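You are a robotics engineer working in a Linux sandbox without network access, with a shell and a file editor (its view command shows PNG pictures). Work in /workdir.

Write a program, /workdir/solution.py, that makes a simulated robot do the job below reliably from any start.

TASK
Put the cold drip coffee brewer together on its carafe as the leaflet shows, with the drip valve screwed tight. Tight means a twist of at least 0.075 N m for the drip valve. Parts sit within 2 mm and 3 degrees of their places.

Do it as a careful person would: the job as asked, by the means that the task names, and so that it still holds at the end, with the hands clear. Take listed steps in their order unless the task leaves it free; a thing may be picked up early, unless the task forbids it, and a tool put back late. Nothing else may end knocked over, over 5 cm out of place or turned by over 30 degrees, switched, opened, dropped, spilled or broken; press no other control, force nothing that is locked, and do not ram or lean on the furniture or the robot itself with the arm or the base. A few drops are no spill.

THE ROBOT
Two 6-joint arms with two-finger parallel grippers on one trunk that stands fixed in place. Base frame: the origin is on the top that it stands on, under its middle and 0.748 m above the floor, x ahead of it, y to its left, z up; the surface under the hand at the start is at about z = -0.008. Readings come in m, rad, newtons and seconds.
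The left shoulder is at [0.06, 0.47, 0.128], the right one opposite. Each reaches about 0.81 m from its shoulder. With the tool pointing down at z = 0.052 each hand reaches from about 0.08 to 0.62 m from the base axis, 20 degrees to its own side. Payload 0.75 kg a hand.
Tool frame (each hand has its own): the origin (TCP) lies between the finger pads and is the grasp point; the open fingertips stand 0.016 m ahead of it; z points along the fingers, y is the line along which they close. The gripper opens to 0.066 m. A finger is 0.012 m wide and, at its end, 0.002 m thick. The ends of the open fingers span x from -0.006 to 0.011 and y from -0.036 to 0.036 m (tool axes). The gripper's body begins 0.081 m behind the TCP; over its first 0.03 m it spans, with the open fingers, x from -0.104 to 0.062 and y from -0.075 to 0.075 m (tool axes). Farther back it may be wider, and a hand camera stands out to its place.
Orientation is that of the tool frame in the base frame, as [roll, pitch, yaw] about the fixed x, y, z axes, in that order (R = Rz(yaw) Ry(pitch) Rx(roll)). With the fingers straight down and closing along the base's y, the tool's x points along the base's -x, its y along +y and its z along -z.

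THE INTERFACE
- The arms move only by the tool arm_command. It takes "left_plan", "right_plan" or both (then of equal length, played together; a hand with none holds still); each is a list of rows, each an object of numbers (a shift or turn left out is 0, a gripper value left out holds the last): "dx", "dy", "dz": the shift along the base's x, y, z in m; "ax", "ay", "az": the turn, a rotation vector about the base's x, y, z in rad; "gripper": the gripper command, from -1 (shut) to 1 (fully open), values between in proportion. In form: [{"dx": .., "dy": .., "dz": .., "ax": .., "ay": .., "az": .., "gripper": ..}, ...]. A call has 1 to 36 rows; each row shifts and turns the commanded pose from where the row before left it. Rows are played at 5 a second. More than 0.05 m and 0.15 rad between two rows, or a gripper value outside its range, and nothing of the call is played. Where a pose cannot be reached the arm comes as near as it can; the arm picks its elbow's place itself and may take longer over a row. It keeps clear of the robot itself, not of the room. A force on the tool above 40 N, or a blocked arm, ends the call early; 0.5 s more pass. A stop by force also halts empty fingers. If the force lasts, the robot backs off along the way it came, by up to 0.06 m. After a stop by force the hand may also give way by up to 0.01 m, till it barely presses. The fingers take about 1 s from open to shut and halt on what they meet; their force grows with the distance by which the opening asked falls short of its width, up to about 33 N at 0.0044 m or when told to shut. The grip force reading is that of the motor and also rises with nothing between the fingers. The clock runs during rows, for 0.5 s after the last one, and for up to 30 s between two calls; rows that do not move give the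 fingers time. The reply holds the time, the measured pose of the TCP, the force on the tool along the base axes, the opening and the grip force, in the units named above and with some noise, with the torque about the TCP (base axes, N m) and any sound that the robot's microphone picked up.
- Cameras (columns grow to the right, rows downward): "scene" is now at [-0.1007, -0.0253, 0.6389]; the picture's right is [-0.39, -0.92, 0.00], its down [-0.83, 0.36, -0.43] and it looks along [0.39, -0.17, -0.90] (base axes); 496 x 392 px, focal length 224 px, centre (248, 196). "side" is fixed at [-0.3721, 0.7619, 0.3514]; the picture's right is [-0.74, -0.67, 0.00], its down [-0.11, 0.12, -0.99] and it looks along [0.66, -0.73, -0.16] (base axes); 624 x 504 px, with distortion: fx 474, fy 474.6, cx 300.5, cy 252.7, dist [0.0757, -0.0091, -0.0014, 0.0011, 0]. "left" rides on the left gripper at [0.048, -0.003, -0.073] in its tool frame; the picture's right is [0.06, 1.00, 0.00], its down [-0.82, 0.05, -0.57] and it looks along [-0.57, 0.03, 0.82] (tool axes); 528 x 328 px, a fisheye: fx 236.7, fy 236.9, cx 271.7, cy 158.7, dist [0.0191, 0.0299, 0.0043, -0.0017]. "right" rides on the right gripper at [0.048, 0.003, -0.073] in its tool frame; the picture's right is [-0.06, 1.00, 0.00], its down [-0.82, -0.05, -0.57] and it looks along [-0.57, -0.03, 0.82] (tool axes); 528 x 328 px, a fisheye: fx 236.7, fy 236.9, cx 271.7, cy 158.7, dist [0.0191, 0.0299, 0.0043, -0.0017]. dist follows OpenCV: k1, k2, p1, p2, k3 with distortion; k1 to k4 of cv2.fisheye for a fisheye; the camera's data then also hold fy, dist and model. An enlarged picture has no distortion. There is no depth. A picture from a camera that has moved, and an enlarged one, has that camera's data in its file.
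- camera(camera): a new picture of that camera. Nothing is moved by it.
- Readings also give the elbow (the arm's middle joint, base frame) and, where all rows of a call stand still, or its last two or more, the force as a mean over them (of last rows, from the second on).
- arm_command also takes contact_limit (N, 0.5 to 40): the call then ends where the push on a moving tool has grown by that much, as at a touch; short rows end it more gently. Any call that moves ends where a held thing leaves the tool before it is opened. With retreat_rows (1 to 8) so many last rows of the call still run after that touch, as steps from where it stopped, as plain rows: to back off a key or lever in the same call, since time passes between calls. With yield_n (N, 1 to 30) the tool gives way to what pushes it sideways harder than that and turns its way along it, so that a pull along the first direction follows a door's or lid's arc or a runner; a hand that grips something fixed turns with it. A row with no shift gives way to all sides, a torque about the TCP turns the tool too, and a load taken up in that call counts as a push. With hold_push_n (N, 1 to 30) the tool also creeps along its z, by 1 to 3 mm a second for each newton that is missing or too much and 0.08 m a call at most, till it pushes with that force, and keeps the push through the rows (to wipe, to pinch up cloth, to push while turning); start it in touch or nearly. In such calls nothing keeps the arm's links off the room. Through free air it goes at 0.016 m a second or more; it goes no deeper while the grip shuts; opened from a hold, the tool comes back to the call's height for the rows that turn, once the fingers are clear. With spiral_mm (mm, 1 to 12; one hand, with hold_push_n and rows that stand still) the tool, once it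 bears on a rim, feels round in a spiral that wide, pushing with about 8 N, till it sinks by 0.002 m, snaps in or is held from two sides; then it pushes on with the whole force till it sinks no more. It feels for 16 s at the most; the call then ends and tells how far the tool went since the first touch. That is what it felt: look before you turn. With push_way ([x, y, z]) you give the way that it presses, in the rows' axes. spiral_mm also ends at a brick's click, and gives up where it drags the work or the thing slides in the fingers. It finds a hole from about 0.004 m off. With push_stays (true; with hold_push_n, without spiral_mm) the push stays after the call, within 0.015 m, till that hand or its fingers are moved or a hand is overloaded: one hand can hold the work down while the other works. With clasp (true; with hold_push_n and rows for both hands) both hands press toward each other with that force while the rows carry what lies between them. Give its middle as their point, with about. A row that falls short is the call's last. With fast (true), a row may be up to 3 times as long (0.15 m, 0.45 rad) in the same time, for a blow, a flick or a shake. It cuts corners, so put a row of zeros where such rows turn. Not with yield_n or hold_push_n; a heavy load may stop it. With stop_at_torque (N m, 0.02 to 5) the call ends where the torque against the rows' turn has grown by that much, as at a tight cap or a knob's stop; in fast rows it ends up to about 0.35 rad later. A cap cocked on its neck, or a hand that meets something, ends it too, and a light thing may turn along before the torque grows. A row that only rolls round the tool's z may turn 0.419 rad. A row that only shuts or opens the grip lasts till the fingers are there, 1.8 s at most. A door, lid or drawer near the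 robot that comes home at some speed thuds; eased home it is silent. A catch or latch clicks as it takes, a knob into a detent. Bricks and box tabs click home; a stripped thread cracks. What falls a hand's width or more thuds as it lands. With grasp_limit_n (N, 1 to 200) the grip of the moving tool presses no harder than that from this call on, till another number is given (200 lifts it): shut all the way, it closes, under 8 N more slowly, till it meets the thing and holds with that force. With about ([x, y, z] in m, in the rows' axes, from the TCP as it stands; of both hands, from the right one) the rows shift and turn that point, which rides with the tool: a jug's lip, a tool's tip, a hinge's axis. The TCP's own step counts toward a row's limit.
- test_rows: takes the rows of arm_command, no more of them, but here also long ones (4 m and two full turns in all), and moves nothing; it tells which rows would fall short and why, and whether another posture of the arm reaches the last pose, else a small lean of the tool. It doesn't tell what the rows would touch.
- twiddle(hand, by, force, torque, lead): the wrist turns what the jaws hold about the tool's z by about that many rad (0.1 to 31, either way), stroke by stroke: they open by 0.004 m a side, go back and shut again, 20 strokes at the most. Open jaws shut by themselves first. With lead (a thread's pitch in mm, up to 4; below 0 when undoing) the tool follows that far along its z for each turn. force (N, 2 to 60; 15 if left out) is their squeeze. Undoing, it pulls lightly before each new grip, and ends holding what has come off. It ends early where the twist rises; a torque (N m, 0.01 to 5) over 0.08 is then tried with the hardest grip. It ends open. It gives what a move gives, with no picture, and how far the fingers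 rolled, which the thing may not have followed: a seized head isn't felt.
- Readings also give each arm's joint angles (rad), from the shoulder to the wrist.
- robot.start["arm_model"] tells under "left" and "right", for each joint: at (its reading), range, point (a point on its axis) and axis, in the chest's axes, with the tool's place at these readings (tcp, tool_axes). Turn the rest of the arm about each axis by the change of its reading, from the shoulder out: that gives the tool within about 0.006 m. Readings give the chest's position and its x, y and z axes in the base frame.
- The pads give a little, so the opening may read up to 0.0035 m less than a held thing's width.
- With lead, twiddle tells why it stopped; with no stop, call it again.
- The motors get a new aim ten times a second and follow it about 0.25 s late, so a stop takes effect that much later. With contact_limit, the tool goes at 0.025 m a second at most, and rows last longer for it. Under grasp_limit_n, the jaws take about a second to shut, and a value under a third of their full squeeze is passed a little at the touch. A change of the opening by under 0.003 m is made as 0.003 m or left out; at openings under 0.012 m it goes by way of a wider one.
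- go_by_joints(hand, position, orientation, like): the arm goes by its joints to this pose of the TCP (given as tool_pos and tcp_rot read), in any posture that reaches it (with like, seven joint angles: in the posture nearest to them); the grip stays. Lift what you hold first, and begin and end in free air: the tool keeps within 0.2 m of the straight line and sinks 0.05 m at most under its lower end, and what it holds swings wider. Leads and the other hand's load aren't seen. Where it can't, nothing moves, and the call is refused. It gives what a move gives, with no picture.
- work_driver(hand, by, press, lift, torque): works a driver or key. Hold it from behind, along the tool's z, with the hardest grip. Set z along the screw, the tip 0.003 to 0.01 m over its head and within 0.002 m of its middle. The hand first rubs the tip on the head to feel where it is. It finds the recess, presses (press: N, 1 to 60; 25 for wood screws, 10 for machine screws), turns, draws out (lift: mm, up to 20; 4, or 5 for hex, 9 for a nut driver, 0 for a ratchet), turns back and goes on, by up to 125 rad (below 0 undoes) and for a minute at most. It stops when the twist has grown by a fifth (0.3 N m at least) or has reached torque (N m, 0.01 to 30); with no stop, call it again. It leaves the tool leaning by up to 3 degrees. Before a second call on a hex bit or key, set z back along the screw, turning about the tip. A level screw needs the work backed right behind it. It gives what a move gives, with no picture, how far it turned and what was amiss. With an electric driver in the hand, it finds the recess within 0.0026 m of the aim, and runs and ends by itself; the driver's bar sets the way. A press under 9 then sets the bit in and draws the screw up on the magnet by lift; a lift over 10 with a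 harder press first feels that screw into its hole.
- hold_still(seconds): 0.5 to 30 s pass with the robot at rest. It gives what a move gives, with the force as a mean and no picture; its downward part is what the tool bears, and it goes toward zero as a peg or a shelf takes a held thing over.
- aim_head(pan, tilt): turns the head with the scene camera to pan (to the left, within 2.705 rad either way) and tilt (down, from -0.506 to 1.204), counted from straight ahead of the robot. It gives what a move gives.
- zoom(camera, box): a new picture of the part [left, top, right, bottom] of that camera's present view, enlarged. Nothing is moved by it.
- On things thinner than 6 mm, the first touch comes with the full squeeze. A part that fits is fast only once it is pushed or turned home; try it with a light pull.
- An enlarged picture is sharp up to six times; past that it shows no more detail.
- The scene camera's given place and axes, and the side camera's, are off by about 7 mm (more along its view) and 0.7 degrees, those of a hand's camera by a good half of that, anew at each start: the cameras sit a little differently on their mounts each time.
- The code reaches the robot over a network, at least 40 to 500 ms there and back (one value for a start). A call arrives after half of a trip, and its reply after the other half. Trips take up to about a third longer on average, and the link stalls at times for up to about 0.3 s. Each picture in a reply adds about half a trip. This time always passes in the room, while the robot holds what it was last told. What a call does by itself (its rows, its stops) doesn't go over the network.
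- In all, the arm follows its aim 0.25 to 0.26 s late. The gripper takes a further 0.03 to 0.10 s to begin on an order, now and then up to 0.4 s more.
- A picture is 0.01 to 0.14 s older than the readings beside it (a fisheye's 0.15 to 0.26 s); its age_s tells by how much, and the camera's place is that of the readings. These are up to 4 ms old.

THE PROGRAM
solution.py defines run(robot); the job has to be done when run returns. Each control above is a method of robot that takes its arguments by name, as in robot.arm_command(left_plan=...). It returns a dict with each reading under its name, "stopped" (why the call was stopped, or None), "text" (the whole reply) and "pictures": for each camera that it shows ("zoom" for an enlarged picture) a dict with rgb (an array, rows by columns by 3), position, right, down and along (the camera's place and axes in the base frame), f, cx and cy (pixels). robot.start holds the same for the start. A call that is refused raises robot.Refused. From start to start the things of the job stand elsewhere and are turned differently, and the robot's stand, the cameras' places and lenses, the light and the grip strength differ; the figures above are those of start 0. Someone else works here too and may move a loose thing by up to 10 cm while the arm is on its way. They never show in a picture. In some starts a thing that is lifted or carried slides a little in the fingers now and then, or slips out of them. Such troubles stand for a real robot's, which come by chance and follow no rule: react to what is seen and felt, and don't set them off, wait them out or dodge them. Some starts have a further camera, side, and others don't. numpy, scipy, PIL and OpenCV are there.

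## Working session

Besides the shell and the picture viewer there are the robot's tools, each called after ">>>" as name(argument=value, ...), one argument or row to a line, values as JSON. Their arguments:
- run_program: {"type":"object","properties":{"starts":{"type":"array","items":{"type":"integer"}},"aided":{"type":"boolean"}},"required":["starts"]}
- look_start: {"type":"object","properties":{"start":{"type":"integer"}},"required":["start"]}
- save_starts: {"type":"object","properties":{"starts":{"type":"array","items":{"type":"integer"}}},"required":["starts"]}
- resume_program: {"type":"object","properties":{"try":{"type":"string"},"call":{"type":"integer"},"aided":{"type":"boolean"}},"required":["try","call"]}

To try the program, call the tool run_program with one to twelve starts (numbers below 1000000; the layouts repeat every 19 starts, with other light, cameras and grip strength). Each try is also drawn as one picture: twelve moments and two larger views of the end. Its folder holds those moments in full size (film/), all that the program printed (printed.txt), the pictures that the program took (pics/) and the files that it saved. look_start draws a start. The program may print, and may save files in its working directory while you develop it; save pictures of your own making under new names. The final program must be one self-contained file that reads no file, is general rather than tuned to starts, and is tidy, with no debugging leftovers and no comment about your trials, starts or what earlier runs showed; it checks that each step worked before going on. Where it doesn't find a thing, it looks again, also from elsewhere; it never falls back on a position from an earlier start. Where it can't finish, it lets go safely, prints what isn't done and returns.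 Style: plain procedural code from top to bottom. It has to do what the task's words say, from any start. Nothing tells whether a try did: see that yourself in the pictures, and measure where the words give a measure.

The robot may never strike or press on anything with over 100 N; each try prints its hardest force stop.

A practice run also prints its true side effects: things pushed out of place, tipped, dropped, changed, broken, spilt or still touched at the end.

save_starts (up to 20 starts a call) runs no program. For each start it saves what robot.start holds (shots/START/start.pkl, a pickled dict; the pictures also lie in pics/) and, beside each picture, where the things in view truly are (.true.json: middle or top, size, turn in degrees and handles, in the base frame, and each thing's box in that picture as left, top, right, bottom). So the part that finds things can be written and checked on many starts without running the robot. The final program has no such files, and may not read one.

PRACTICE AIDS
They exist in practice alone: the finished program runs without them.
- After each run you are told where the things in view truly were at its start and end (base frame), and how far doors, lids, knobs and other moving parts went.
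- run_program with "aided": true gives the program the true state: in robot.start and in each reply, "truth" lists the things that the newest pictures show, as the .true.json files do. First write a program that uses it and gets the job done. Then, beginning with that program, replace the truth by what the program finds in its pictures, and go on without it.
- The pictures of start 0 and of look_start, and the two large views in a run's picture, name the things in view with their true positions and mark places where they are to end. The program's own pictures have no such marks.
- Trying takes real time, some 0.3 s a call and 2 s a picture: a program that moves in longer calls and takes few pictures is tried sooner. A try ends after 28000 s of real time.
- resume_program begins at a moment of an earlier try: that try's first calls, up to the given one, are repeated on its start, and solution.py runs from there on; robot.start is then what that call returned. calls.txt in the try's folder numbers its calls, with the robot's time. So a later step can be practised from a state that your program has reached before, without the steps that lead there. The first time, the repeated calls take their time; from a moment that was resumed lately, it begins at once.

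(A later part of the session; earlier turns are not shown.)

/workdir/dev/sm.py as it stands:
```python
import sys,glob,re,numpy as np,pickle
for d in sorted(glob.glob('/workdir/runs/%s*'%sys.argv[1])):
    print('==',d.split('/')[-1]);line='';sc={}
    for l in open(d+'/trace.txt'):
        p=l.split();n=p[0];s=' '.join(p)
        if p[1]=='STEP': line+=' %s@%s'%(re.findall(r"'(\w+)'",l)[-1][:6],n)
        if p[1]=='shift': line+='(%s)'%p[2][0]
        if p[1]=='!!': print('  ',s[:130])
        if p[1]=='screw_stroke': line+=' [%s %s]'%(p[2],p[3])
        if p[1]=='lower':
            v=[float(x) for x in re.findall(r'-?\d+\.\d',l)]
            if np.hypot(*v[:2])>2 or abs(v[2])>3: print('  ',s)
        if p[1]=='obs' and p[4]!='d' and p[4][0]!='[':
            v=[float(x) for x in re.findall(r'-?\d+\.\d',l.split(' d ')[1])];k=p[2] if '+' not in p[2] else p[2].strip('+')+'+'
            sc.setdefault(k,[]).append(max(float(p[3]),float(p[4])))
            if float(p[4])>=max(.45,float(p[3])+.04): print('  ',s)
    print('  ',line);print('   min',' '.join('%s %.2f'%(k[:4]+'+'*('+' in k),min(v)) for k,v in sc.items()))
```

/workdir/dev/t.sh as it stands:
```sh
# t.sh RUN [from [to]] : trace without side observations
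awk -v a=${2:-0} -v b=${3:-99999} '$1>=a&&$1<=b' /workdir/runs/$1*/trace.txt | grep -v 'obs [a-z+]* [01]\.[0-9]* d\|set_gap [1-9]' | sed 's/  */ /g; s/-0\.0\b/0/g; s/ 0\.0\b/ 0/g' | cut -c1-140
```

>>> run_program(
  starts=[24,25,26,28,29,30,31,32,33,34,35,37],
)

```text
start 24: the program ran to its end; ended at 551 s after 330 calls; force stops 0; side effects: none; picture: runs/025_start24/film.png
truly, at the start (base frame, m): glass carafe middle [0.312, -0.39, 0.041], turned -135.0 degrees; wooden collar middle [0.203, 0.032, 0.01], turned -24.0 degrees; grounds basket middle [0.203, -0.081, 0.025], turned 48.0 degrees; mesh filter middle [0.179, 0.14, 0.018], turned 116.0 degrees; drip spreader middle [0.283, -0.16, 0.007], turned 66.0 degrees; drip tank middle [0.415, -0.057, 0.051], turned -5.0 degrees; wooden tank lid middle [0.129, -0.25, 0.011], turned -57.0 degrees; drip valve middle [0.171, -0.366, 0.054], turned 56.0 degrees; arcade stick case middle [0.401, 0.487, 0.044], turned -103.0 degrees; valve stand middle [0.172, -0.366, 0.021], turned -124.0 degrees; shaft sleeve middle [0.419, 0.273, 0.021], turned 77.0 degrees; small black button middle [0.333, 0.297, 0.011], turned 77.0 degrees; brewer leaflet middle [0.548, -0.238, 0.131], turned -103.0 degrees; small black button middle [0.274, 0.311, 0.011], turned 77.0 degrees; arcade stick leaflet middle [0.697, 0.42, 0.131], turned -103.0 degrees; dust washer middle [0.406, 0.216, 0.019], turned 77.0 degrees
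truly, at the end (base frame, m): glass carafe middle [0.312, -0.39, 0.041], turned -136.0 degrees; wooden collar middle [0.311, -0.391, 0.087], turned -35.0 degrees; grounds basket middle [0.311, -0.391, 0.076], turned 106.0 degrees; mesh filter middle [0.312, -0.391, 0.072], turned 157.0 degrees; drip spreader middle [0.311, -0.391, 0.104], turned 144.0 degrees; drip tank middle [0.312, -0.39, 0.142], turned 64.0 degrees; wooden tank lid middle [0.312, -0.391, 0.201], turned -9.0 degrees; drip valve middle [0.312, -0.39, 0.182], turned -65.0 degrees; valve stand middle [0.171, -0.366, 0.021], turned -125.0 degrees; arcade stick case middle [0.401, 0.487, 0.044], turned -103.0 degrees; small black button middle [0.274, 0.311, 0.011], turned 77.0 degrees; tea set leaflet middle [0.254, -0.726, 0.131], turned -103.0 degrees; small black button middle [0.333, 0.297, 0.011], turned 77.0 degrees; small orange button middle [0.26, 0.251, 0.011], turned 77.0 degrees; small black button middle [0.32, 0.238, 0.011], turned 77.0 degrees; shaft sleeve middle [0.419, 0.273, 0.021], turned 77.0 degrees
The brewer is put together and its valve is tight.
real 841 s, calls 641 s

start 25: the program ran to its end; ended at 755 s after 390 calls; force stops 0; side effects: none; picture: runs/025_start25/film.png
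truly, at the start (base frame, m): glass carafe middle [0.28, -0.02, 0.041], turned 92.0 degrees; wooden collar middle [0.41, 0.118, 0.01], turned 136.0 degrees; grounds basket middle [0.376, -0.04, 0.025], turned -84.0 degrees; mesh filter middle [0.192, 0.047, 0.019], turned 167.0 degrees; drip spreader middle [0.218, 0.155, 0.007], turned -177.0 degrees; drip tank middle [0.324, -0.161, 0.052], turned -169.0 degrees; wooden tank lid middle [0.203, -0.156, 0.012], turned -2.0 degrees; drip valve middle [0.412, -0.267, 0.054], turned 84.0 degrees; valve stand middle [0.413, -0.267, 0.021], turned -96.0 degrees; ball top middle [0.386, 0.299, 0.023], turned 90.0 degrees; small orange button middle [0.297, 0.306, 0.011], turned 90.0 degrees; small black button middle [0.236, 0.306, 0.011], turned 90.0 degrees; brewer leaflet middle [0.591, -0.058, 0.131], turned -91.0 degrees; dust washer middle [0.386, 0.365, 0.02], turned 90.0 degrees; small black button middle [0.297, 0.367, 0.011], turned 90.0 degrees; peg board middle [0.386, 0.363, 0.011], turned -90.0 degrees
truly, at the end (base frame, m): glass carafe middle [0.257, -0.284, 0.041], turned 71.0 degrees; wooden collar middle [0.258, -0.283, 0.087], turned 163.0 degrees; grounds basket middle [0.257, -0.283, 0.076], turned -124.0 degrees; mesh filter middle [0.257, -0.283, 0.073], turned 136.0 degrees; drip spreader middle [0.257, -0.283, 0.105], turned 71.0 degrees; drip tank middle [0.258, -0.283, 0.143], turned 83.0 degrees; wooden tank lid middle [0.258, -0.282, 0.202], turned -131.0 degrees; drip valve middle [0.258, -0.283, 0.182], turned -113.0 degrees; small black button middle [0.236, 0.428, 0.011], turned 90.0 degrees; small black button middle [0.297, 0.428, 0.011], turned 90.0 degrees; small orange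 button middle [0.236, 0.367, 0.011], turned 90.0 degrees; tea set leaflet middle [0.443, -0.587, 0.131], turned -90.0 degrees; small black button middle [0.297, 0.367, 0.011], turned 90.0 degrees; shaft sleeve middle [0.386, 0.423, 0.021], turned 90.0 degrees; dust washer middle [0.386, 0.365, 0.02], turned 90.0 degrees; arcade stick case middle [0.322, 0.628, 0.044], turned -90.0 degrees
The brewer is put together and its valve is tight.
real 1029 s, calls 810 s

start 26: the program ran to its end; ended at 408 s after 272 calls; force stops 0; side effects: none; picture: runs/025_start26/film.png
truly, at the start (base frame, m): glass carafe middle [0.329, 0.099, 0.036], turned 127.0 degrees; wooden collar middle [0.288, -0.154, 0.005], turned 127.0 degrees; grounds basket middle [0.429, -0.164, 0.02], turned 61.0 degrees; mesh filter middle [0.269, -0.03, 0.013], turned 115.0 degrees; drip spreader middle [0.392, -0.04, 0.002], turned 121.0 degrees; drip tank middle [0.412, -0.257, 0.046], turned 89.0 degrees; wooden tank lid middle [0.146, -0.078, 0.006], turned -162.0 degrees; drip valve middle [0.323, -0.265, 0.049], turned 116.0 degrees; valve stand middle [0.324, -0.265, 0.016], turned -64.0 degrees; ball top middle [0.378, 0.302, 0.018], turned 91.0 degrees; small orange button middle [0.289, 0.307, 0.006], turned 91.0 degrees; small black button middle [0.228, 0.307, 0.006], turned 91.0 degrees; brewer leaflet middle [0.599, -0.04, 0.126], turned -90.0 degrees; dust washer middle [0.377, 0.368, 0.014], turned 91.0 degrees; small black button middle [0.288, 0.368, 0.006], turned 91.0 degrees; peg board middle [0.377, 0.366, 0.006], turned -89.0 degrees
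truly, at the end (base frame, m): glass carafe middle [0.15, -0.212, 0.036], turned 112.0 degrees; wooden collar middle [0.15, -0.211, 0.082], turned 147.0 degrees; grounds basket middle [0.15, -0.211, 0.071], turned 61.0 degrees; mesh filter middle [0.15, -0.211, 0.067], turned 116.0 degrees; drip spreader middle [0.15, -0.21, 0.099], turned 25.0 degrees; drip tank middle [0.344, -0.336, 0.024], turned 131.0 degrees; wooden tank lid middle [0.146, -0.078, 0.006], turned -162.0 degrees; drip valve middle [0.323, -0.265, 0.049], turned 116.0 degrees; small black button middle [0.226, 0.429, 0.006], turned 91.0 degrees; small black button middle [0.287, 0.429, 0.006], turned 91.0 degrees; small orange button middle [0.227, 0.368, 0.006], turned 91.0 degrees; tea set leaflet middle [0.447, -0.584, 0.126], turned -89.0 degrees; small black button middle [0.288, 0.368, 0.006], turned 91.0 degrees; shaft sleeve middle [0.376, 0.426, 0.016], turned 91.0 degrees; dust washer middle [0.377, 0.368, 0.014], turned 91.0 degrees; arcade stick case middle [0.309, 0.63, 0.039], turned -89.0 degrees
Not done: fit the tank, fit the lid, fit the valve, screw the valve tight (I cannot find the tank).
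real 542 s, calls 383 s

start 28: the program ran to its end; ended at 684 s after 347 calls; force stops 0; side effects: none; picture: runs/025_start28/film.png
truly, at the start (base frame, m): glass carafe middle [0.196, -0.105, 0.042], turned 137.0 degrees; wooden collar middle [0.163, -0.249, 0.011], turned -172.0 degrees; grounds basket middle [0.308, 0.028, 0.025], turned -136.0 degrees; mesh filter middle [0.388, -0.101, 0.019], turned 97.0 degrees; drip spreader middle [0.434, 0.131, 0.008], turned 39.0 degrees; drip tank middle [0.359, -0.23, 0.052], turned 54.0 degrees; wooden tank lid middle [0.397, -0.019, 0.012], turned -171.0 degrees; drip valve middle [0.378, -0.357, 0.055], turned 54.0 degrees; ball top middle [0.401, 0.226, 0.024], turned 91.0 degrees; small orange button middle [0.312, 0.232, 0.012], turned 91.0 degrees; small black button middle [0.251, 0.231, 0.012], turned 91.0 degrees; dust washer middle [0.4, 0.292, 0.02], turned 91.0 degrees; small black button middle [0.311, 0.293, 0.012], turned 91.0 degrees; valve stand middle [0.379, -0.358, 0.022], turned -126.0 degrees; peg board middle [0.4, 0.29, 0.012], turned -89.0 degrees; small orange button middle [0.25, 0.292, 0.012], turned 91.0 degrees
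truly, at the end (base frame, m): glass carafe middle [0.196, -0.105, 0.042], turned 136.0 degrees; wooden collar middle [0.197, -0.104, 0.088], turned -159.0 degrees; grounds basket middle [0.197, -0.103, 0.076], turned -126.0 degrees; mesh filter middle [0.197, -0.104, 0.073], turned 25.0 degrees; drip spreader middle [0.197, -0.104, 0.105], turned -128.0 degrees; drip tank middle [0.197, -0.103, 0.143], turned -28.0 degrees; wooden tank lid middle [0.197, -0.103, 0.202], turned -173.0 degrees; drip valve middle [0.197, -0.103, 0.183], turned -22.0 degrees; arcade stick case middle [0.331, 0.554, 0.045], turned -89.0 degrees; small black button middle [0.249, 0.353, 0.012], turned 91.0 degrees; small black button middle [0.31, 0.354, 0.012], turned 91.0 degrees; shaft sleeve middle [0.399, 0.35, 0.022], turned 91.0 degrees; small orange button middle [0.25, 0.292, 0.012], turned 91.0 degrees; valve stand middle [0.38, -0.357, 0.022], turned -127.0 degrees; small black button middle [0.311, 0.293, 0.012], turned 91.0 degrees; dust washer middle [0.4, 0.292, 0.02], turned 91.0 degrees
The brewer is put together and its valve is tight.
real 946 s, calls 749 s

start 29: the program ran to its end; ended at 721 s after 432 calls; force stops 0; side effects: none; picture: runs/025_start29/film.png
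truly, at the start (base frame, m): glass carafe middle [0.409, -0.018, 0.04], turned -176.0 degrees; wooden collar middle [0.31, 0.168, 0.009], turned 73.0 degrees; grounds basket middle [0.259, -0.094, 0.023], turned 59.0 degrees; mesh filter middle [0.424, 0.104, 0.017], turned 135.0 degrees; drip spreader middle [0.265, 0.028, 0.006], turned -163.0 degrees; drip tank middle [0.357, -0.122, 0.05], turned 68.0 degrees; wooden tank lid middle [0.151, -0.146, 0.01], turned -28.0 degrees; drip valve middle [0.188, -0.293, 0.053], turned 88.0 degrees; ball top middle [0.389, 0.282, 0.022], turned 88.0 degrees; small orange button middle [0.3, 0.292, 0.01], turned 88.0 degrees; valve stand middle [0.189, -0.293, 0.02], turned -92.0 degrees; small black button middle [0.239, 0.294, 0.01], turned 88.0 degrees; brewer leaflet middle [0.609, -0.075, 0.13], turned -92.0 degrees; dust washer middle [0.391, 0.348, 0.018], turned 88.0 degrees; peg board middle [0.391, 0.346, 0.01], turned -92.0 degrees; small black button middle [0.302, 0.353, 0.01], turned 88.0 degrees
truly, at the end (base frame, m): glass carafe middle [0.278, -0.214, 0.04], turned 92.0 degrees; wooden collar middle [0.279, -0.213, 0.086], turned -49.0 degrees; grounds basket middle [0.28, -0.213, 0.074], turned 48.0 degrees; mesh filter middle [0.279, -0.213, 0.071], turned -88.0 degrees; drip spreader middle [0.28, -0.214, 0.103], turned -127.0 degrees; drip tank middle [0.279, -0.213, 0.141], turned 7.0 degrees; wooden tank lid middle [0.279, -0.213, 0.2], turned -39.0 degrees; drip valve middle [0.279, -0.213, 0.181], turned 70.0 degrees; small black button middle [0.243, 0.416, 0.01], turned 88.0 degrees; small black button middle [0.304, 0.414, 0.01], turned 88.0 degrees; tea set leaflet middle [0.42, -0.605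, 0.13], turned -92.0 degrees; small orange button middle [0.241, 0.355, 0.01], turned 88.0 degrees; small black button middle [0.302, 0.353, 0.01], turned 88.0 degrees; shaft sleeve middle [0.393, 0.406, 0.02], turned 88.0 degrees; arcade stick case middle [0.334, 0.613, 0.043], turned -92.0 degrees; dust washer middle [0.391, 0.348, 0.018], turned 88.0 degrees
The brewer is put together and its valve is tight.
real 1022 s, calls 798 s

start 30: the program ran to its end; ended at 762 s after 392 calls; force stops 0; side effects: none; picture: runs/025_start30/film.png
truly, at the start (base frame, m): glass carafe middle [0.159, 0.059, 0.034], turned 164.0 degrees; wooden collar middle [0.362, -0.086, 0.003], turned -71.0 degrees; grounds basket middle [0.352, 0.022, 0.018], turned -19.0 degrees; mesh filter middle [0.373, 0.156, 0.012], turned -66.0 degrees; drip spreader middle [0.161, 0.182, 0.0], turned -46.0 degrees; drip tank middle [0.209, -0.068, 0.045], turned 90.0 degrees; wooden tank lid middle [0.334, -0.204, 0.005], turned 169.0 degrees; drip valve middle [0.203, -0.306, 0.047], turned 114.0 degrees; ball top middle [0.413, 0.27, 0.016], turned 82.0 degrees; small orange button middle [0.326, 0.288, 0.004], turned 82.0 degrees; small black button middle [0.265, 0.296, 0.004], turned 82.0 degrees; small black button middle [0.334, 0.349, 0.004], turned 82.0 degrees; dust washer middle [0.422, 0.335, 0.013], turned 82.0 degrees; small orange button middle [0.274, 0.357, 0.004], turned 82.0 degrees; peg board middle [0.422, 0.333, 0.004], turned -98.0 degrees; shaft sleeve middle [0.43, 0.392, 0.014], turned 82.0 degrees
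truly, at the end (base frame, m): glass carafe middle [0.137, -0.183, 0.034], turned 85.0 degrees; wooden collar middle [0.138, -0.184, 0.08], turned -54.0 degrees; grounds basket middle [0.138, -0.184, 0.069], turned 2.0 degrees; mesh filter middle [0.138, -0.184, 0.066], turned -154.0 degrees; drip spreader middle [0.138, -0.183, 0.098], turned 163.0 degrees; drip tank middle [0.138, -0.183, 0.136], turned -29.0 degrees; wooden tank lid middle [0.139, -0.183, 0.195], turned -14.0 degrees; drip valve middle [0.138, -0.183, 0.175], turned -2.0 degrees; tea set leaflet middle [0.354, -0.616, 0.124], turned -98.0 degrees; small black button middle [0.282, 0.417, 0.004], turned 82.0 degrees; small black button middle [0.342, 0.409, 0.004], turned 82.0 degrees; small orange button middle [0.274, 0.357, 0.004], turned 82.0 degrees; small black button middle [0.334, 0.349, 0.004], turned 82.0 degrees; small black button middle [0.265, 0.296, 0.004], turned 82.0 degrees; valve stand middle [0.202, -0.307, 0.014], turned -67.0 degrees; shaft sleeve middle [0.43, 0.392, 0.014], turned 82.0 degrees
The brewer is put together and its valve is tight.
real 1073 s, calls 857 s

start 31: the program ran to its end; ended at 594 s after 340 calls; force stops 0; side effects: none; picture: runs/025_start31/film.png
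truly, at the start (base frame, m): glass carafe middle [0.112, -0.25, 0.039], turned -156.0 degrees; wooden collar middle [0.208, -0.007, 0.008], turned 90.0 degrees; grounds basket middle [0.39, -0.032, 0.023], turned 41.0 degrees; mesh filter middle [0.195, 0.102, 0.017], turned 31.0 degrees; drip spreader middle [0.428, -0.126, 0.005], turned -93.0 degrees; drip tank middle [0.333, -0.251, 0.05], turned -20.0 degrees; wooden tank lid middle [0.29, -0.139, 0.01], turned 83.0 degrees; drip valve middle [0.267, -0.375, 0.052], turned 74.0 degrees; arcade stick case middle [0.419, 0.561, 0.042], turned -101.0 degrees; small black button middle [0.359, 0.369, 0.009], turned 79.0 degrees; shaft sleeve middle [0.445, 0.348, 0.019], turned 79.0 degrees; small black button middle [0.299, 0.38, 0.009], turned 79.0 degrees; small black button middle [0.347, 0.309, 0.009], turned 79.0 degrees; dust washer middle [0.435, 0.291, 0.018], turned 79.0 degrees; small orange button middle [0.288, 0.32, 0.009], turned 79.0 degrees; peg board middle [0.434, 0.289, 0.009], turned -101.0 degrees
truly, at the end (base frame, m): glass carafe middle [0.113, -0.252, 0.039], turned -159.0 degrees; wooden collar middle [0.114, -0.252, 0.085], turned 94.0 degrees; grounds basket middle [0.114, -0.252, 0.074], turned -106.0 degrees; mesh filter middle [0.114, -0.251, 0.071], turned -6.0 degrees; drip spreader middle [0.114, -0.252, 0.103], turned 160.0 degrees; drip tank middle [0.114, -0.251, 0.141], turned 161.0 degrees; wooden tank lid middle [0.114, -0.251, 0.2], turned -25.0 degrees; drip valve middle [0.114, -0.251, 0.18], turned -94.0 degrees; tea set leaflet middle [0.318, -0.656, 0.13], turned -101.0 degrees; small black button middle [0.299, 0.38, 0.009], turned 79.0 degrees; valve stand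 middle [0.268, -0.376, 0.019], turned -105.0 degrees; small black button middle [0.359, 0.369, 0.009], turned 79.0 degrees; small orange button middle [0.288, 0.32, 0.009], turned 79.0 degrees; arcade stick case middle [0.419, 0.561, 0.042], turned -101.0 degrees; small black button middle [0.347, 0.309, 0.009], turned 79.0 degrees; small black button middle [0.276, 0.26, 0.009], turned 79.0 degrees
The brewer is put together and its valve is tight.
real 875 s, calls 677 s

start 32: the program ran to its end; ended at 734 s after 371 calls; force stops 0; side effects: none; picture: runs/025_start32/film.png
truly, at the start (base frame, m): glass carafe middle [0.383, -0.109, 0.04], turned -50.0 degrees; wooden collar middle [0.24, -0.166, 0.009], turned 8.0 degrees; grounds basket middle [0.283, -0.012, 0.024], turned -91.0 degrees; mesh filter middle [0.238, 0.074, 0.018], turned 80.0 degrees; drip spreader middle [0.187, -0.013, 0.006], turned 78.0 degrees; drip tank middle [0.372, -0.334, 0.051], turned 138.0 degrees; wooden tank lid middle [0.121, -0.109, 0.011], turned 2.0 degrees; drip valve middle [0.158, -0.309, 0.053], turned 62.0 degrees; ball top middle [0.415, 0.258, 0.022], turned 81.0 degrees; small orange button middle [0.328, 0.278, 0.01], turned 81.0 degrees; valve stand middle [0.159, -0.309, 0.02], turned -118.0 degrees; brewer leaflet middle [0.579, -0.079, 0.13], turned -97.0 degrees; small black button middle [0.268, 0.288, 0.01], turned 81.0 degrees; dust washer middle [0.425, 0.323, 0.019], turned 81.0 degrees; small black button middle [0.338, 0.339, 0.01], turned 81.0 degrees; peg board middle [0.425, 0.321, 0.01], turned -99.0 degrees
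truly, at the end (base frame, m): glass carafe middle [0.266, -0.297, 0.04], turned -128.0 degrees; wooden collar middle [0.267, -0.296, 0.086], turned -20.0 degrees; grounds basket middle [0.267, -0.296, 0.075], turned 106.0 degrees; mesh filter middle [0.267, -0.296, 0.072], turned 25.0 degrees; drip spreader middle [0.267, -0.296, 0.104], turned 32.0 degrees; drip tank middle [0.267, -0.295, 0.142], turned -113.0 degrees; wooden tank lid middle [0.268, -0.295, 0.201], turned 171.0 degrees; drip valve middle [0.267, -0.295, 0.181], turned 161.0 degrees; tea set leaflet middle [0.334, -0.627, 0.13], turned -99.0 degrees; small black button middle [0.287, 0.409, 0.01], turned 81.0 degrees; small black button middle [0.347, 0.399, 0.01], turned 81.0 degrees; small orange button middle [0.277, 0.348, 0.01], turned 81.0 degrees; small black button middle [0.338, 0.339, 0.01], turned 81.0 degrees; small black button middle [0.268, 0.288, 0.01], turned 81.0 degrees; valve stand middle [0.158, -0.31, 0.02], turned -118.0 degrees; arcade stick case middle [0.402, 0.593, 0.043], turned -99.0 degrees
The brewer is put together and its valve is tight.
real 1050 s, calls 836 s

start 33: the program ran to its end; ended at 592 s after 368 calls; force stops 0; side effects: none; picture: runs/025_start33/film.png
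truly, at the start (base frame, m): glass carafe middle [0.279, -0.215, 0.037], turned 155.0 degrees; wooden collar middle [0.176, 0.147, 0.006], turned 109.0 degrees; grounds basket middle [0.303, -0.07, 0.021], turned -171.0 degrees; mesh filter middle [0.447, 0.041, 0.015], turned -83.0 degrees; drip spreader middle [0.171, -0.116, 0.003], turned 152.0 degrees; drip tank middle [0.193, 0.006, 0.048], turned 65.0 degrees; wooden tank lid middle [0.396, -0.222, 0.008], turned -124.0 degrees; drip valve middle [0.168, -0.382, 0.05], turned 81.0 degrees; arcade stick case middle [0.388, 0.538, 0.04], turned -100.0 degrees; shaft sleeve middle [0.418, 0.325, 0.017], turned 80.0 degrees; small black button middle [0.331, 0.345, 0.007], turned 80.0 degrees; valve stand middle [0.169, -0.382, 0.017], turned -99.0 degrees; small black button middle [0.271, 0.355, 0.007], turned 80.0 degrees; dust washer middle [0.409, 0.268, 0.016], turned 80.0 degrees; tea set leaflet middle [0.308, -0.68, 0.128], turned -100.0 degrees; small black button middle [0.321, 0.285, 0.007], turned 80.0 degrees
truly, at the end (base frame, m): glass carafe middle [0.279, -0.215, 0.037], turned 153.0 degrees; wooden collar middle [0.28, -0.215, 0.083], turned -121.0 degrees; grounds basket middle [0.28, -0.215, 0.072], turned 176.0 degrees; mesh filter middle [0.28, -0.215, 0.069], turned -155.0 degrees; drip spreader middle [0.281, -0.215, 0.101], turned 129.0 degrees; drip tank middle [0.281, -0.214, 0.139], turned 36.0 degrees; wooden tank lid middle [0.281, -0.214, 0.198], turned 137.0 degrees; drip valve middle [0.281, -0.214, 0.178], turned -106.0 degrees; small black button middle [0.271, 0.355, 0.007], turned 80.0 degrees; tea set leaflet middle [0.308, -0.68, 0.128], turned -100.0 degrees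; valve stand middle [0.167, -0.384, 0.017], turned -99.0 degrees; arcade stick case middle [0.388, 0.538, 0.04], turned -100.0 degrees; small black button middle [0.331, 0.345, 0.007], turned 80.0 degrees; small orange button middle [0.261, 0.295, 0.007], turned 80.0 degrees; small black button middle [0.321, 0.285, 0.007], turned 80.0 degrees; shaft sleeve middle [0.418, 0.325, 0.017], turned 80.0 degrees
The brewer is put together and its valve is tight.
real 889 s, calls 688 s

start 34: the program ran to its end; ended at 669 s after 396 calls; force stops 0; side effects: none; picture: runs/025_start34/film.png
truly, at the start (base frame, m): glass carafe middle [0.205, -0.105, 0.041], turned -40.0 degrees; wooden collar middle [0.252, 0.026, 0.01], turned -84.0 degrees; grounds basket middle [0.335, -0.077, 0.025], turned 5.0 degrees; mesh filter middle [0.259, 0.209, 0.019], turned 19.0 degrees; drip spreader middle [0.425, 0.15, 0.007], turned -179.0 degrees; drip tank middle [0.414, -0.176, 0.052], turned 18.0 degrees; wooden tank lid middle [0.431, 0.013, 0.012], turned -44.0 degrees; drip valve middle [0.233, -0.288, 0.054], turned 59.0 degrees; valve stand middle [0.234, -0.288, 0.021], turned -121.0 degrees; ball top middle [0.398, 0.272, 0.023], turned 89.0 degrees; small orange button middle [0.309, 0.281, 0.011], turned 89.0 degrees; small black button middle [0.248, 0.283, 0.011], turned 89.0 degrees; dust washer middle [0.4, 0.338, 0.02], turned 89.0 degrees; small black button middle [0.311, 0.342, 0.011], turned 89.0 degrees; peg board middle [0.4, 0.336, 0.011], turned -91.0 degrees; small orange button middle [0.25, 0.344, 0.011], turned 89.0 degrees
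truly, at the end (base frame, m): glass carafe middle [0.206, -0.105, 0.041], turned -40.0 degrees; wooden collar middle [0.206, -0.104, 0.087], turned -82.0 degrees; grounds basket middle [0.207, -0.104, 0.076], turned 23.0 degrees; mesh filter middle [0.206, -0.105, 0.073], turned -2.0 degrees; drip spreader middle [0.207, -0.104, 0.105], turned 103.0 degrees; drip tank middle [0.206, -0.103, 0.143], turned -62.0 degrees; wooden tank lid middle [0.206, -0.103, 0.202], turned 162.0 degrees; drip valve middle [0.206, -0.103, 0.182], turned 26.0 degrees; small black button middle [0.251, 0.405, 0.011], turned 89.0 degrees; small black button middle [0.312, 0.403, 0.011], turned 89.0 degrees; small orange button middle [0.25, 0.344, 0.011], turned 89.0 degrees; small black button middle [0.311, 0.342, 0.011], turned 89.0 degrees; arcade stick case middle [0.341, 0.603, 0.044], turned -91.0 degrees; shaft sleeve middle [0.401, 0.396, 0.021], turned 89.0 degrees; tea set leaflet middle [0.435, -0.615, 0.132], turned -91.0 degrees; dust washer middle [0.4, 0.338, 0.02], turned 89.0 degrees
The brewer is put together and its valve is tight.
real 896 s, calls 695 s

start 35: the program ran to its end; ended at 808 s after 425 calls; force stops 0; side effects: none; picture: runs/025_start35/film.png
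truly, at the start (base frame, m): glass carafe middle [0.378, -0.1, 0.036], turned -128.0 degrees; wooden collar middle [0.325, 0.077, 0.005], turned -105.0 degrees; grounds basket middle [0.438, 0.131, 0.02], turned 123.0 degrees; mesh filter middle [0.46, 0.043, 0.014], turned 112.0 degrees; drip spreader middle [0.214, 0.088, 0.002], turned 67.0 degrees; drip tank middle [0.214, -0.165, 0.047], turned -2.0 degrees; wooden tank lid middle [0.14, -0.036, 0.007], turned -169.0 degrees; drip valve middle [0.327, -0.28, 0.049], turned 121.0 degrees; valve stand middle [0.328, -0.279, 0.016], turned -59.0 degrees; small orange button middle [0.32, 0.301, 0.006], turned 87.0 degrees; small black button middle [0.259, 0.304, 0.006], turned 87.0 degrees; ball top middle [0.408, 0.289, 0.018], turned 87.0 degrees; brewer leaflet middle [0.618, 0.019, 0.126], turned -91.0 degrees; small black button middle [0.323, 0.362, 0.006], turned 87.0 degrees; small orange button middle [0.262, 0.365, 0.006], turned 87.0 degrees; dust washer middle [0.412, 0.355, 0.015], turned 87.0 degrees
truly, at the end (base frame, m): glass carafe middle [0.196, -0.296, 0.036], turned -133.0 degrees; wooden collar middle [0.197, -0.296, 0.082], turned -43.0 degrees; grounds basket middle [0.197, -0.296, 0.071], turned 7.0 degrees; mesh filter middle [0.197, -0.296, 0.068], turned 97.0 degrees; drip spreader middle [0.197, -0.296, 0.1], turned 71.0 degrees; drip tank middle [0.197, -0.296, 0.138], turned -140.0 degrees; wooden tank lid middle [0.197, -0.296, 0.197], turned 94.0 degrees; drip valve middle [0.197, -0.296, 0.177], turned -87.0 degrees; small black button middle [0.266, 0.426, 0.006], turned 87.0 degrees; tea set leaflet middle [0.42, -0.599, 0.126], turned -93.0 degrees; small black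 button middle [0.326, 0.422, 0.006], turned 87.0 degrees; small orange button middle [0.262, 0.365, 0.006], turned 87.0 degrees; small black button middle [0.323, 0.362, 0.006], turned 87.0 degrees; shaft sleeve middle [0.415, 0.413, 0.016], turned 87.0 degrees; small black button middle [0.259, 0.304, 0.006], turned 87.0 degrees; arcade stick case middle [0.361, 0.621, 0.039], turned -93.0 degrees
The brewer is put together and its valve is tight.
real 1070 s, calls 843 s

start 37: the program ran to its end; ended at 625 s after 356 calls; force stops 0; side effects: none; picture: runs/025_start37/film.png
truly, at the start (base frame, m): glass carafe middle [0.217, -0.216, 0.038], turned -30.0 degrees; wooden collar middle [0.136, 0.103, 0.007], turned 14.0 degrees; grounds basket middle [0.174, -0.009, 0.022], turned 36.0 degrees; mesh filter middle [0.357, 0.04, 0.015], turned 56.0 degrees; drip spreader middle [0.267, 0.083, 0.004], turned -111.0 degrees; drip tank middle [0.359, -0.083, 0.048], turned 81.0 degrees; wooden tank lid middle [0.448, -0.246, 0.008], turned 132.0 degrees; drip valve middle [0.351, -0.216, 0.051], turned 98.0 degrees; tea set leaflet middle [0.452, -0.581, 0.128], turned -91.0 degrees; valve stand middle [0.352, -0.215, 0.018], turned -82.0 degrees; brewer leaflet middle [0.621, -0.084, 0.128], turned -92.0 degrees; small orange button middle [0.324, 0.315, 0.008], turned 89.0 degrees; small black button middle [0.263, 0.316, 0.008], turned 89.0 degrees; ball top middle [0.413, 0.306, 0.02], turned 89.0 degrees; small black button middle [0.325, 0.376, 0.008], turned 89.0 degrees; small orange button middle [0.264, 0.377, 0.008], turned 89.0 degrees
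truly, at the end (base frame, m): glass carafe middle [0.217, -0.216, 0.038], turned -31.0 degrees; wooden collar middle [0.218, -0.216, 0.084], turned -89.0 degrees; grounds basket middle [0.218, -0.216, 0.073], turned 13.0 degrees; mesh filter middle [0.218, -0.216, 0.069], turned 177.0 degrees; drip spreader middle [0.218, -0.216, 0.101], turned -124.0 degrees; drip tank middle [0.218, -0.215, 0.139], turned -27.0 degrees; wooden tank lid middle [0.218, -0.215, 0.198], turned 25.0 degrees; drip valve middle [0.218, -0.215, 0.179], turned 110.0 degrees; small black button middle [0.265, 0.438, 0.008], turned 89.0 degrees; small black button middle [0.326, 0.437, 0.008], turned 89.0 degrees; small orange button middle [0.264, 0.377, 0.008], turned 89.0 degrees; tea set leaflet middle [0.452, -0.581, 0.128], turned -91.0 degrees; small black button middle [0.325, 0.376, 0.008], turned 89.0 degrees; shaft sleeve middle [0.415, 0.43, 0.018], turned 89.0 degrees; small black button middle [0.263, 0.316, 0.008], turned 89.0 degrees; small orange button middle [0.324, 0.315, 0.008], turned 89.0 degrees
The brewer is put together and its valve is tight.
real 908 s, calls 700 s
```

```bash
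cd /workdir/dev && python sm.py 025 | grep -v '   min' | sed 's/  */ /g' | cut -c1-210; bash t.sh 025_start26 205 226 | cut -c1-120
```

```text
== 025_start24
 collar@2 basket@53 filter@88(l) spread@158 tank@188 lid@220 valve@250 g@291 [5.30 -0.02] [5.29 -0.03] [5.29 -0.02] [3.23 0.17] clear_@329
== 025_start25
 collar@2(r)(l) basket@115 filter@149 spread@182(l) tank@243 lid@275 valve@310 g@347 [5.29 -0.03] [5.30 -0.05] [5.30 -0.02] [4.99 0.17] clear_@389
== 025_start26
 52 lower [0.5 2.4 1.1][1.0 0.1 -0.1] n=7
 185 obs spreader 0.38 0.91 d [0.1 -0.0 -6.4] on right [0.5 -0.0 7.6] ax [-0.5 0.1]
 216 !! Again('stopped in row 6 (right hand): the held thing left the tool; the commanded pose is now the measured one')
 271 !! GiveUp('I cannot find the tank')
 collar@2(r) basket@86 filter@124 spread@161 tank@196 clear_@271
== 025_start28
 40 obs collar 0.75 0.86 d [-0.5 0.3 -0.9] on right [0.5 -32.0 1.1] ax [-0.3 -2.2]
 68 lower [-0.8 -0.9 -3.2][-0.5 0.5 -0.3] n=5
 318 obs carafe+++++++ 0.43 0.62 d [4.6 1.0 -0.1] on tank [0.1 0.3 42.9] ax [0.1 -0.0]
 collar@2 basket@55 filter@93 spread@126(l) tank@189 lid@223 valve@253 g@299 [5.30 -0.04] [5.30 -0.03] [5.29 -0.06] [3.40 0.20] clear_@345
== 025_start29
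 88 !! Again('the collar is not where it was')
 collar@2(r)(l) basket@141 filter@177(l) spread@242 tank@270 lid@301 valve@333 g@375 [5.29 -0.00] [5.29 -0.02] [5.29 -0.04] [4.15 0.14] clear_@430
== 025_start30
 collar@2(r) basket@87 filter@119(l) spread@186(l) tank@245 lid@274 valve@305 g@344 [5.29 -0.04] [5.28 -0.04] [5.29 -0.05] [5.28 -0.01] [0.48 0.25] clear_@390
== 025_start31
 collar@2 basket@53 filter@87(l) spread@161 tank@189 lid@219 valve@248 g@290 [5.30 -0.02] [5.29 -0.00] [5.28 -0.05] [5.28 -0.02] [0.32 0.15] clear_@338
== 025_start32
 73 obs collar 0.69 0.88 d [-0.4 0.5 -1.1] on right [0.3 -31.9 0.2] ax [-1.0 -2.5]
 105 obs basket 0.48 0.87 d [-0.1 -0.1 -6.3] on right [0.5 0.0 5.3] ax [0.1 0.1]
 271 obs lid 0.34 0.83 d [0.0 -0.2 -6.5] on right [-0.7 -0.0 6.0] ax [0.4 0.3]
 collar@2(r) basket@86 filter@122(l) spread@188 tank@217 lid@251 valve@283 g@320 [5.30 -0.02] [5.29 -0.00] [5.28 -0.02] [5.28 -0.05] [0.50 0.22] clear_@370
== 025_start33
 27 !! Again('the collar is not where it was')
 139 lower [1.0 1.8 0.1][0.0 -0.0 -0.1] n=4
 collar@2(l) basket@90 filter@124(l) spread@189 tank@216 lid@252 valve@281 g@322 [5.30 -0.00] [5.29 -0.00] [5.28 -0.01] [3.29 0.16] clear_@367
== 025_start34
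 34 lower [-0.5 -2.2 -3.3][-0.7 0.4 -0.1] n=4
 364 obs carafe+++++++ 0.45 0.58 d [4.7 2.9 0.3] on tank [0.3 0.4 42.8] ax [-0.0 0.1]
 collar@2 basket@58 filter@95(l) spread@160(l) tank@216 lid@248(l) valve@317 g@354 [5.29 -0.04] [5.28 -0.06] [5.28 -0.02] [3.27 0.15] clear_@394
== 025_start35
 collar@2(r)(l) basket@119(l) filter@181(l) spread@245 tank@272 lid@304 valve@336 g@374 [5.28 -0.04] [5.29 -0.02] [5.28 -0.02] [5.42 0.18] clear_@423
== 025_start37
 126 !! Again('the filter is not where it was')
 155 lower [-1.7 -1.5 -5.1][-0.7 0.6 -0.0] n=5
 collar@2 basket@54 filter@87(l) spread@184 tank@212 lid@243 valve@273 g@314 [5.29 -0.04] [5.29 -0.02] [5.29 -0.03] [3.32 0.16] clear_@354
 205 settle [-0.1 -0.6 -1.0][-0.2 0.1 0.1] n=5
 211 lower [-0.4 0 0.6][0.1 -0.3 -0.1] n=6
 212 set_gap 0->61.0 n=1
 213 obs tank 0.74 0.74 d [-0.6 -0.2 -0.6] on right [0.0 0 1.1] ax [0.1 -0.3]
 215 obs tank 0.76 0.76 d [0 0 0] on right [0 0 1.2] ax [0.1 -0.3]
 215 put_on collar
 216 !! Again('stopped in row 6 (right hand): the held thing left the tool; the commanded pose is now the measured one')
 216 back_off
 219 let_go right
 223 survey
 224 travel [250 -470 298][1.9 -0.5 1.7][0 0.4 0.2] n=1
```

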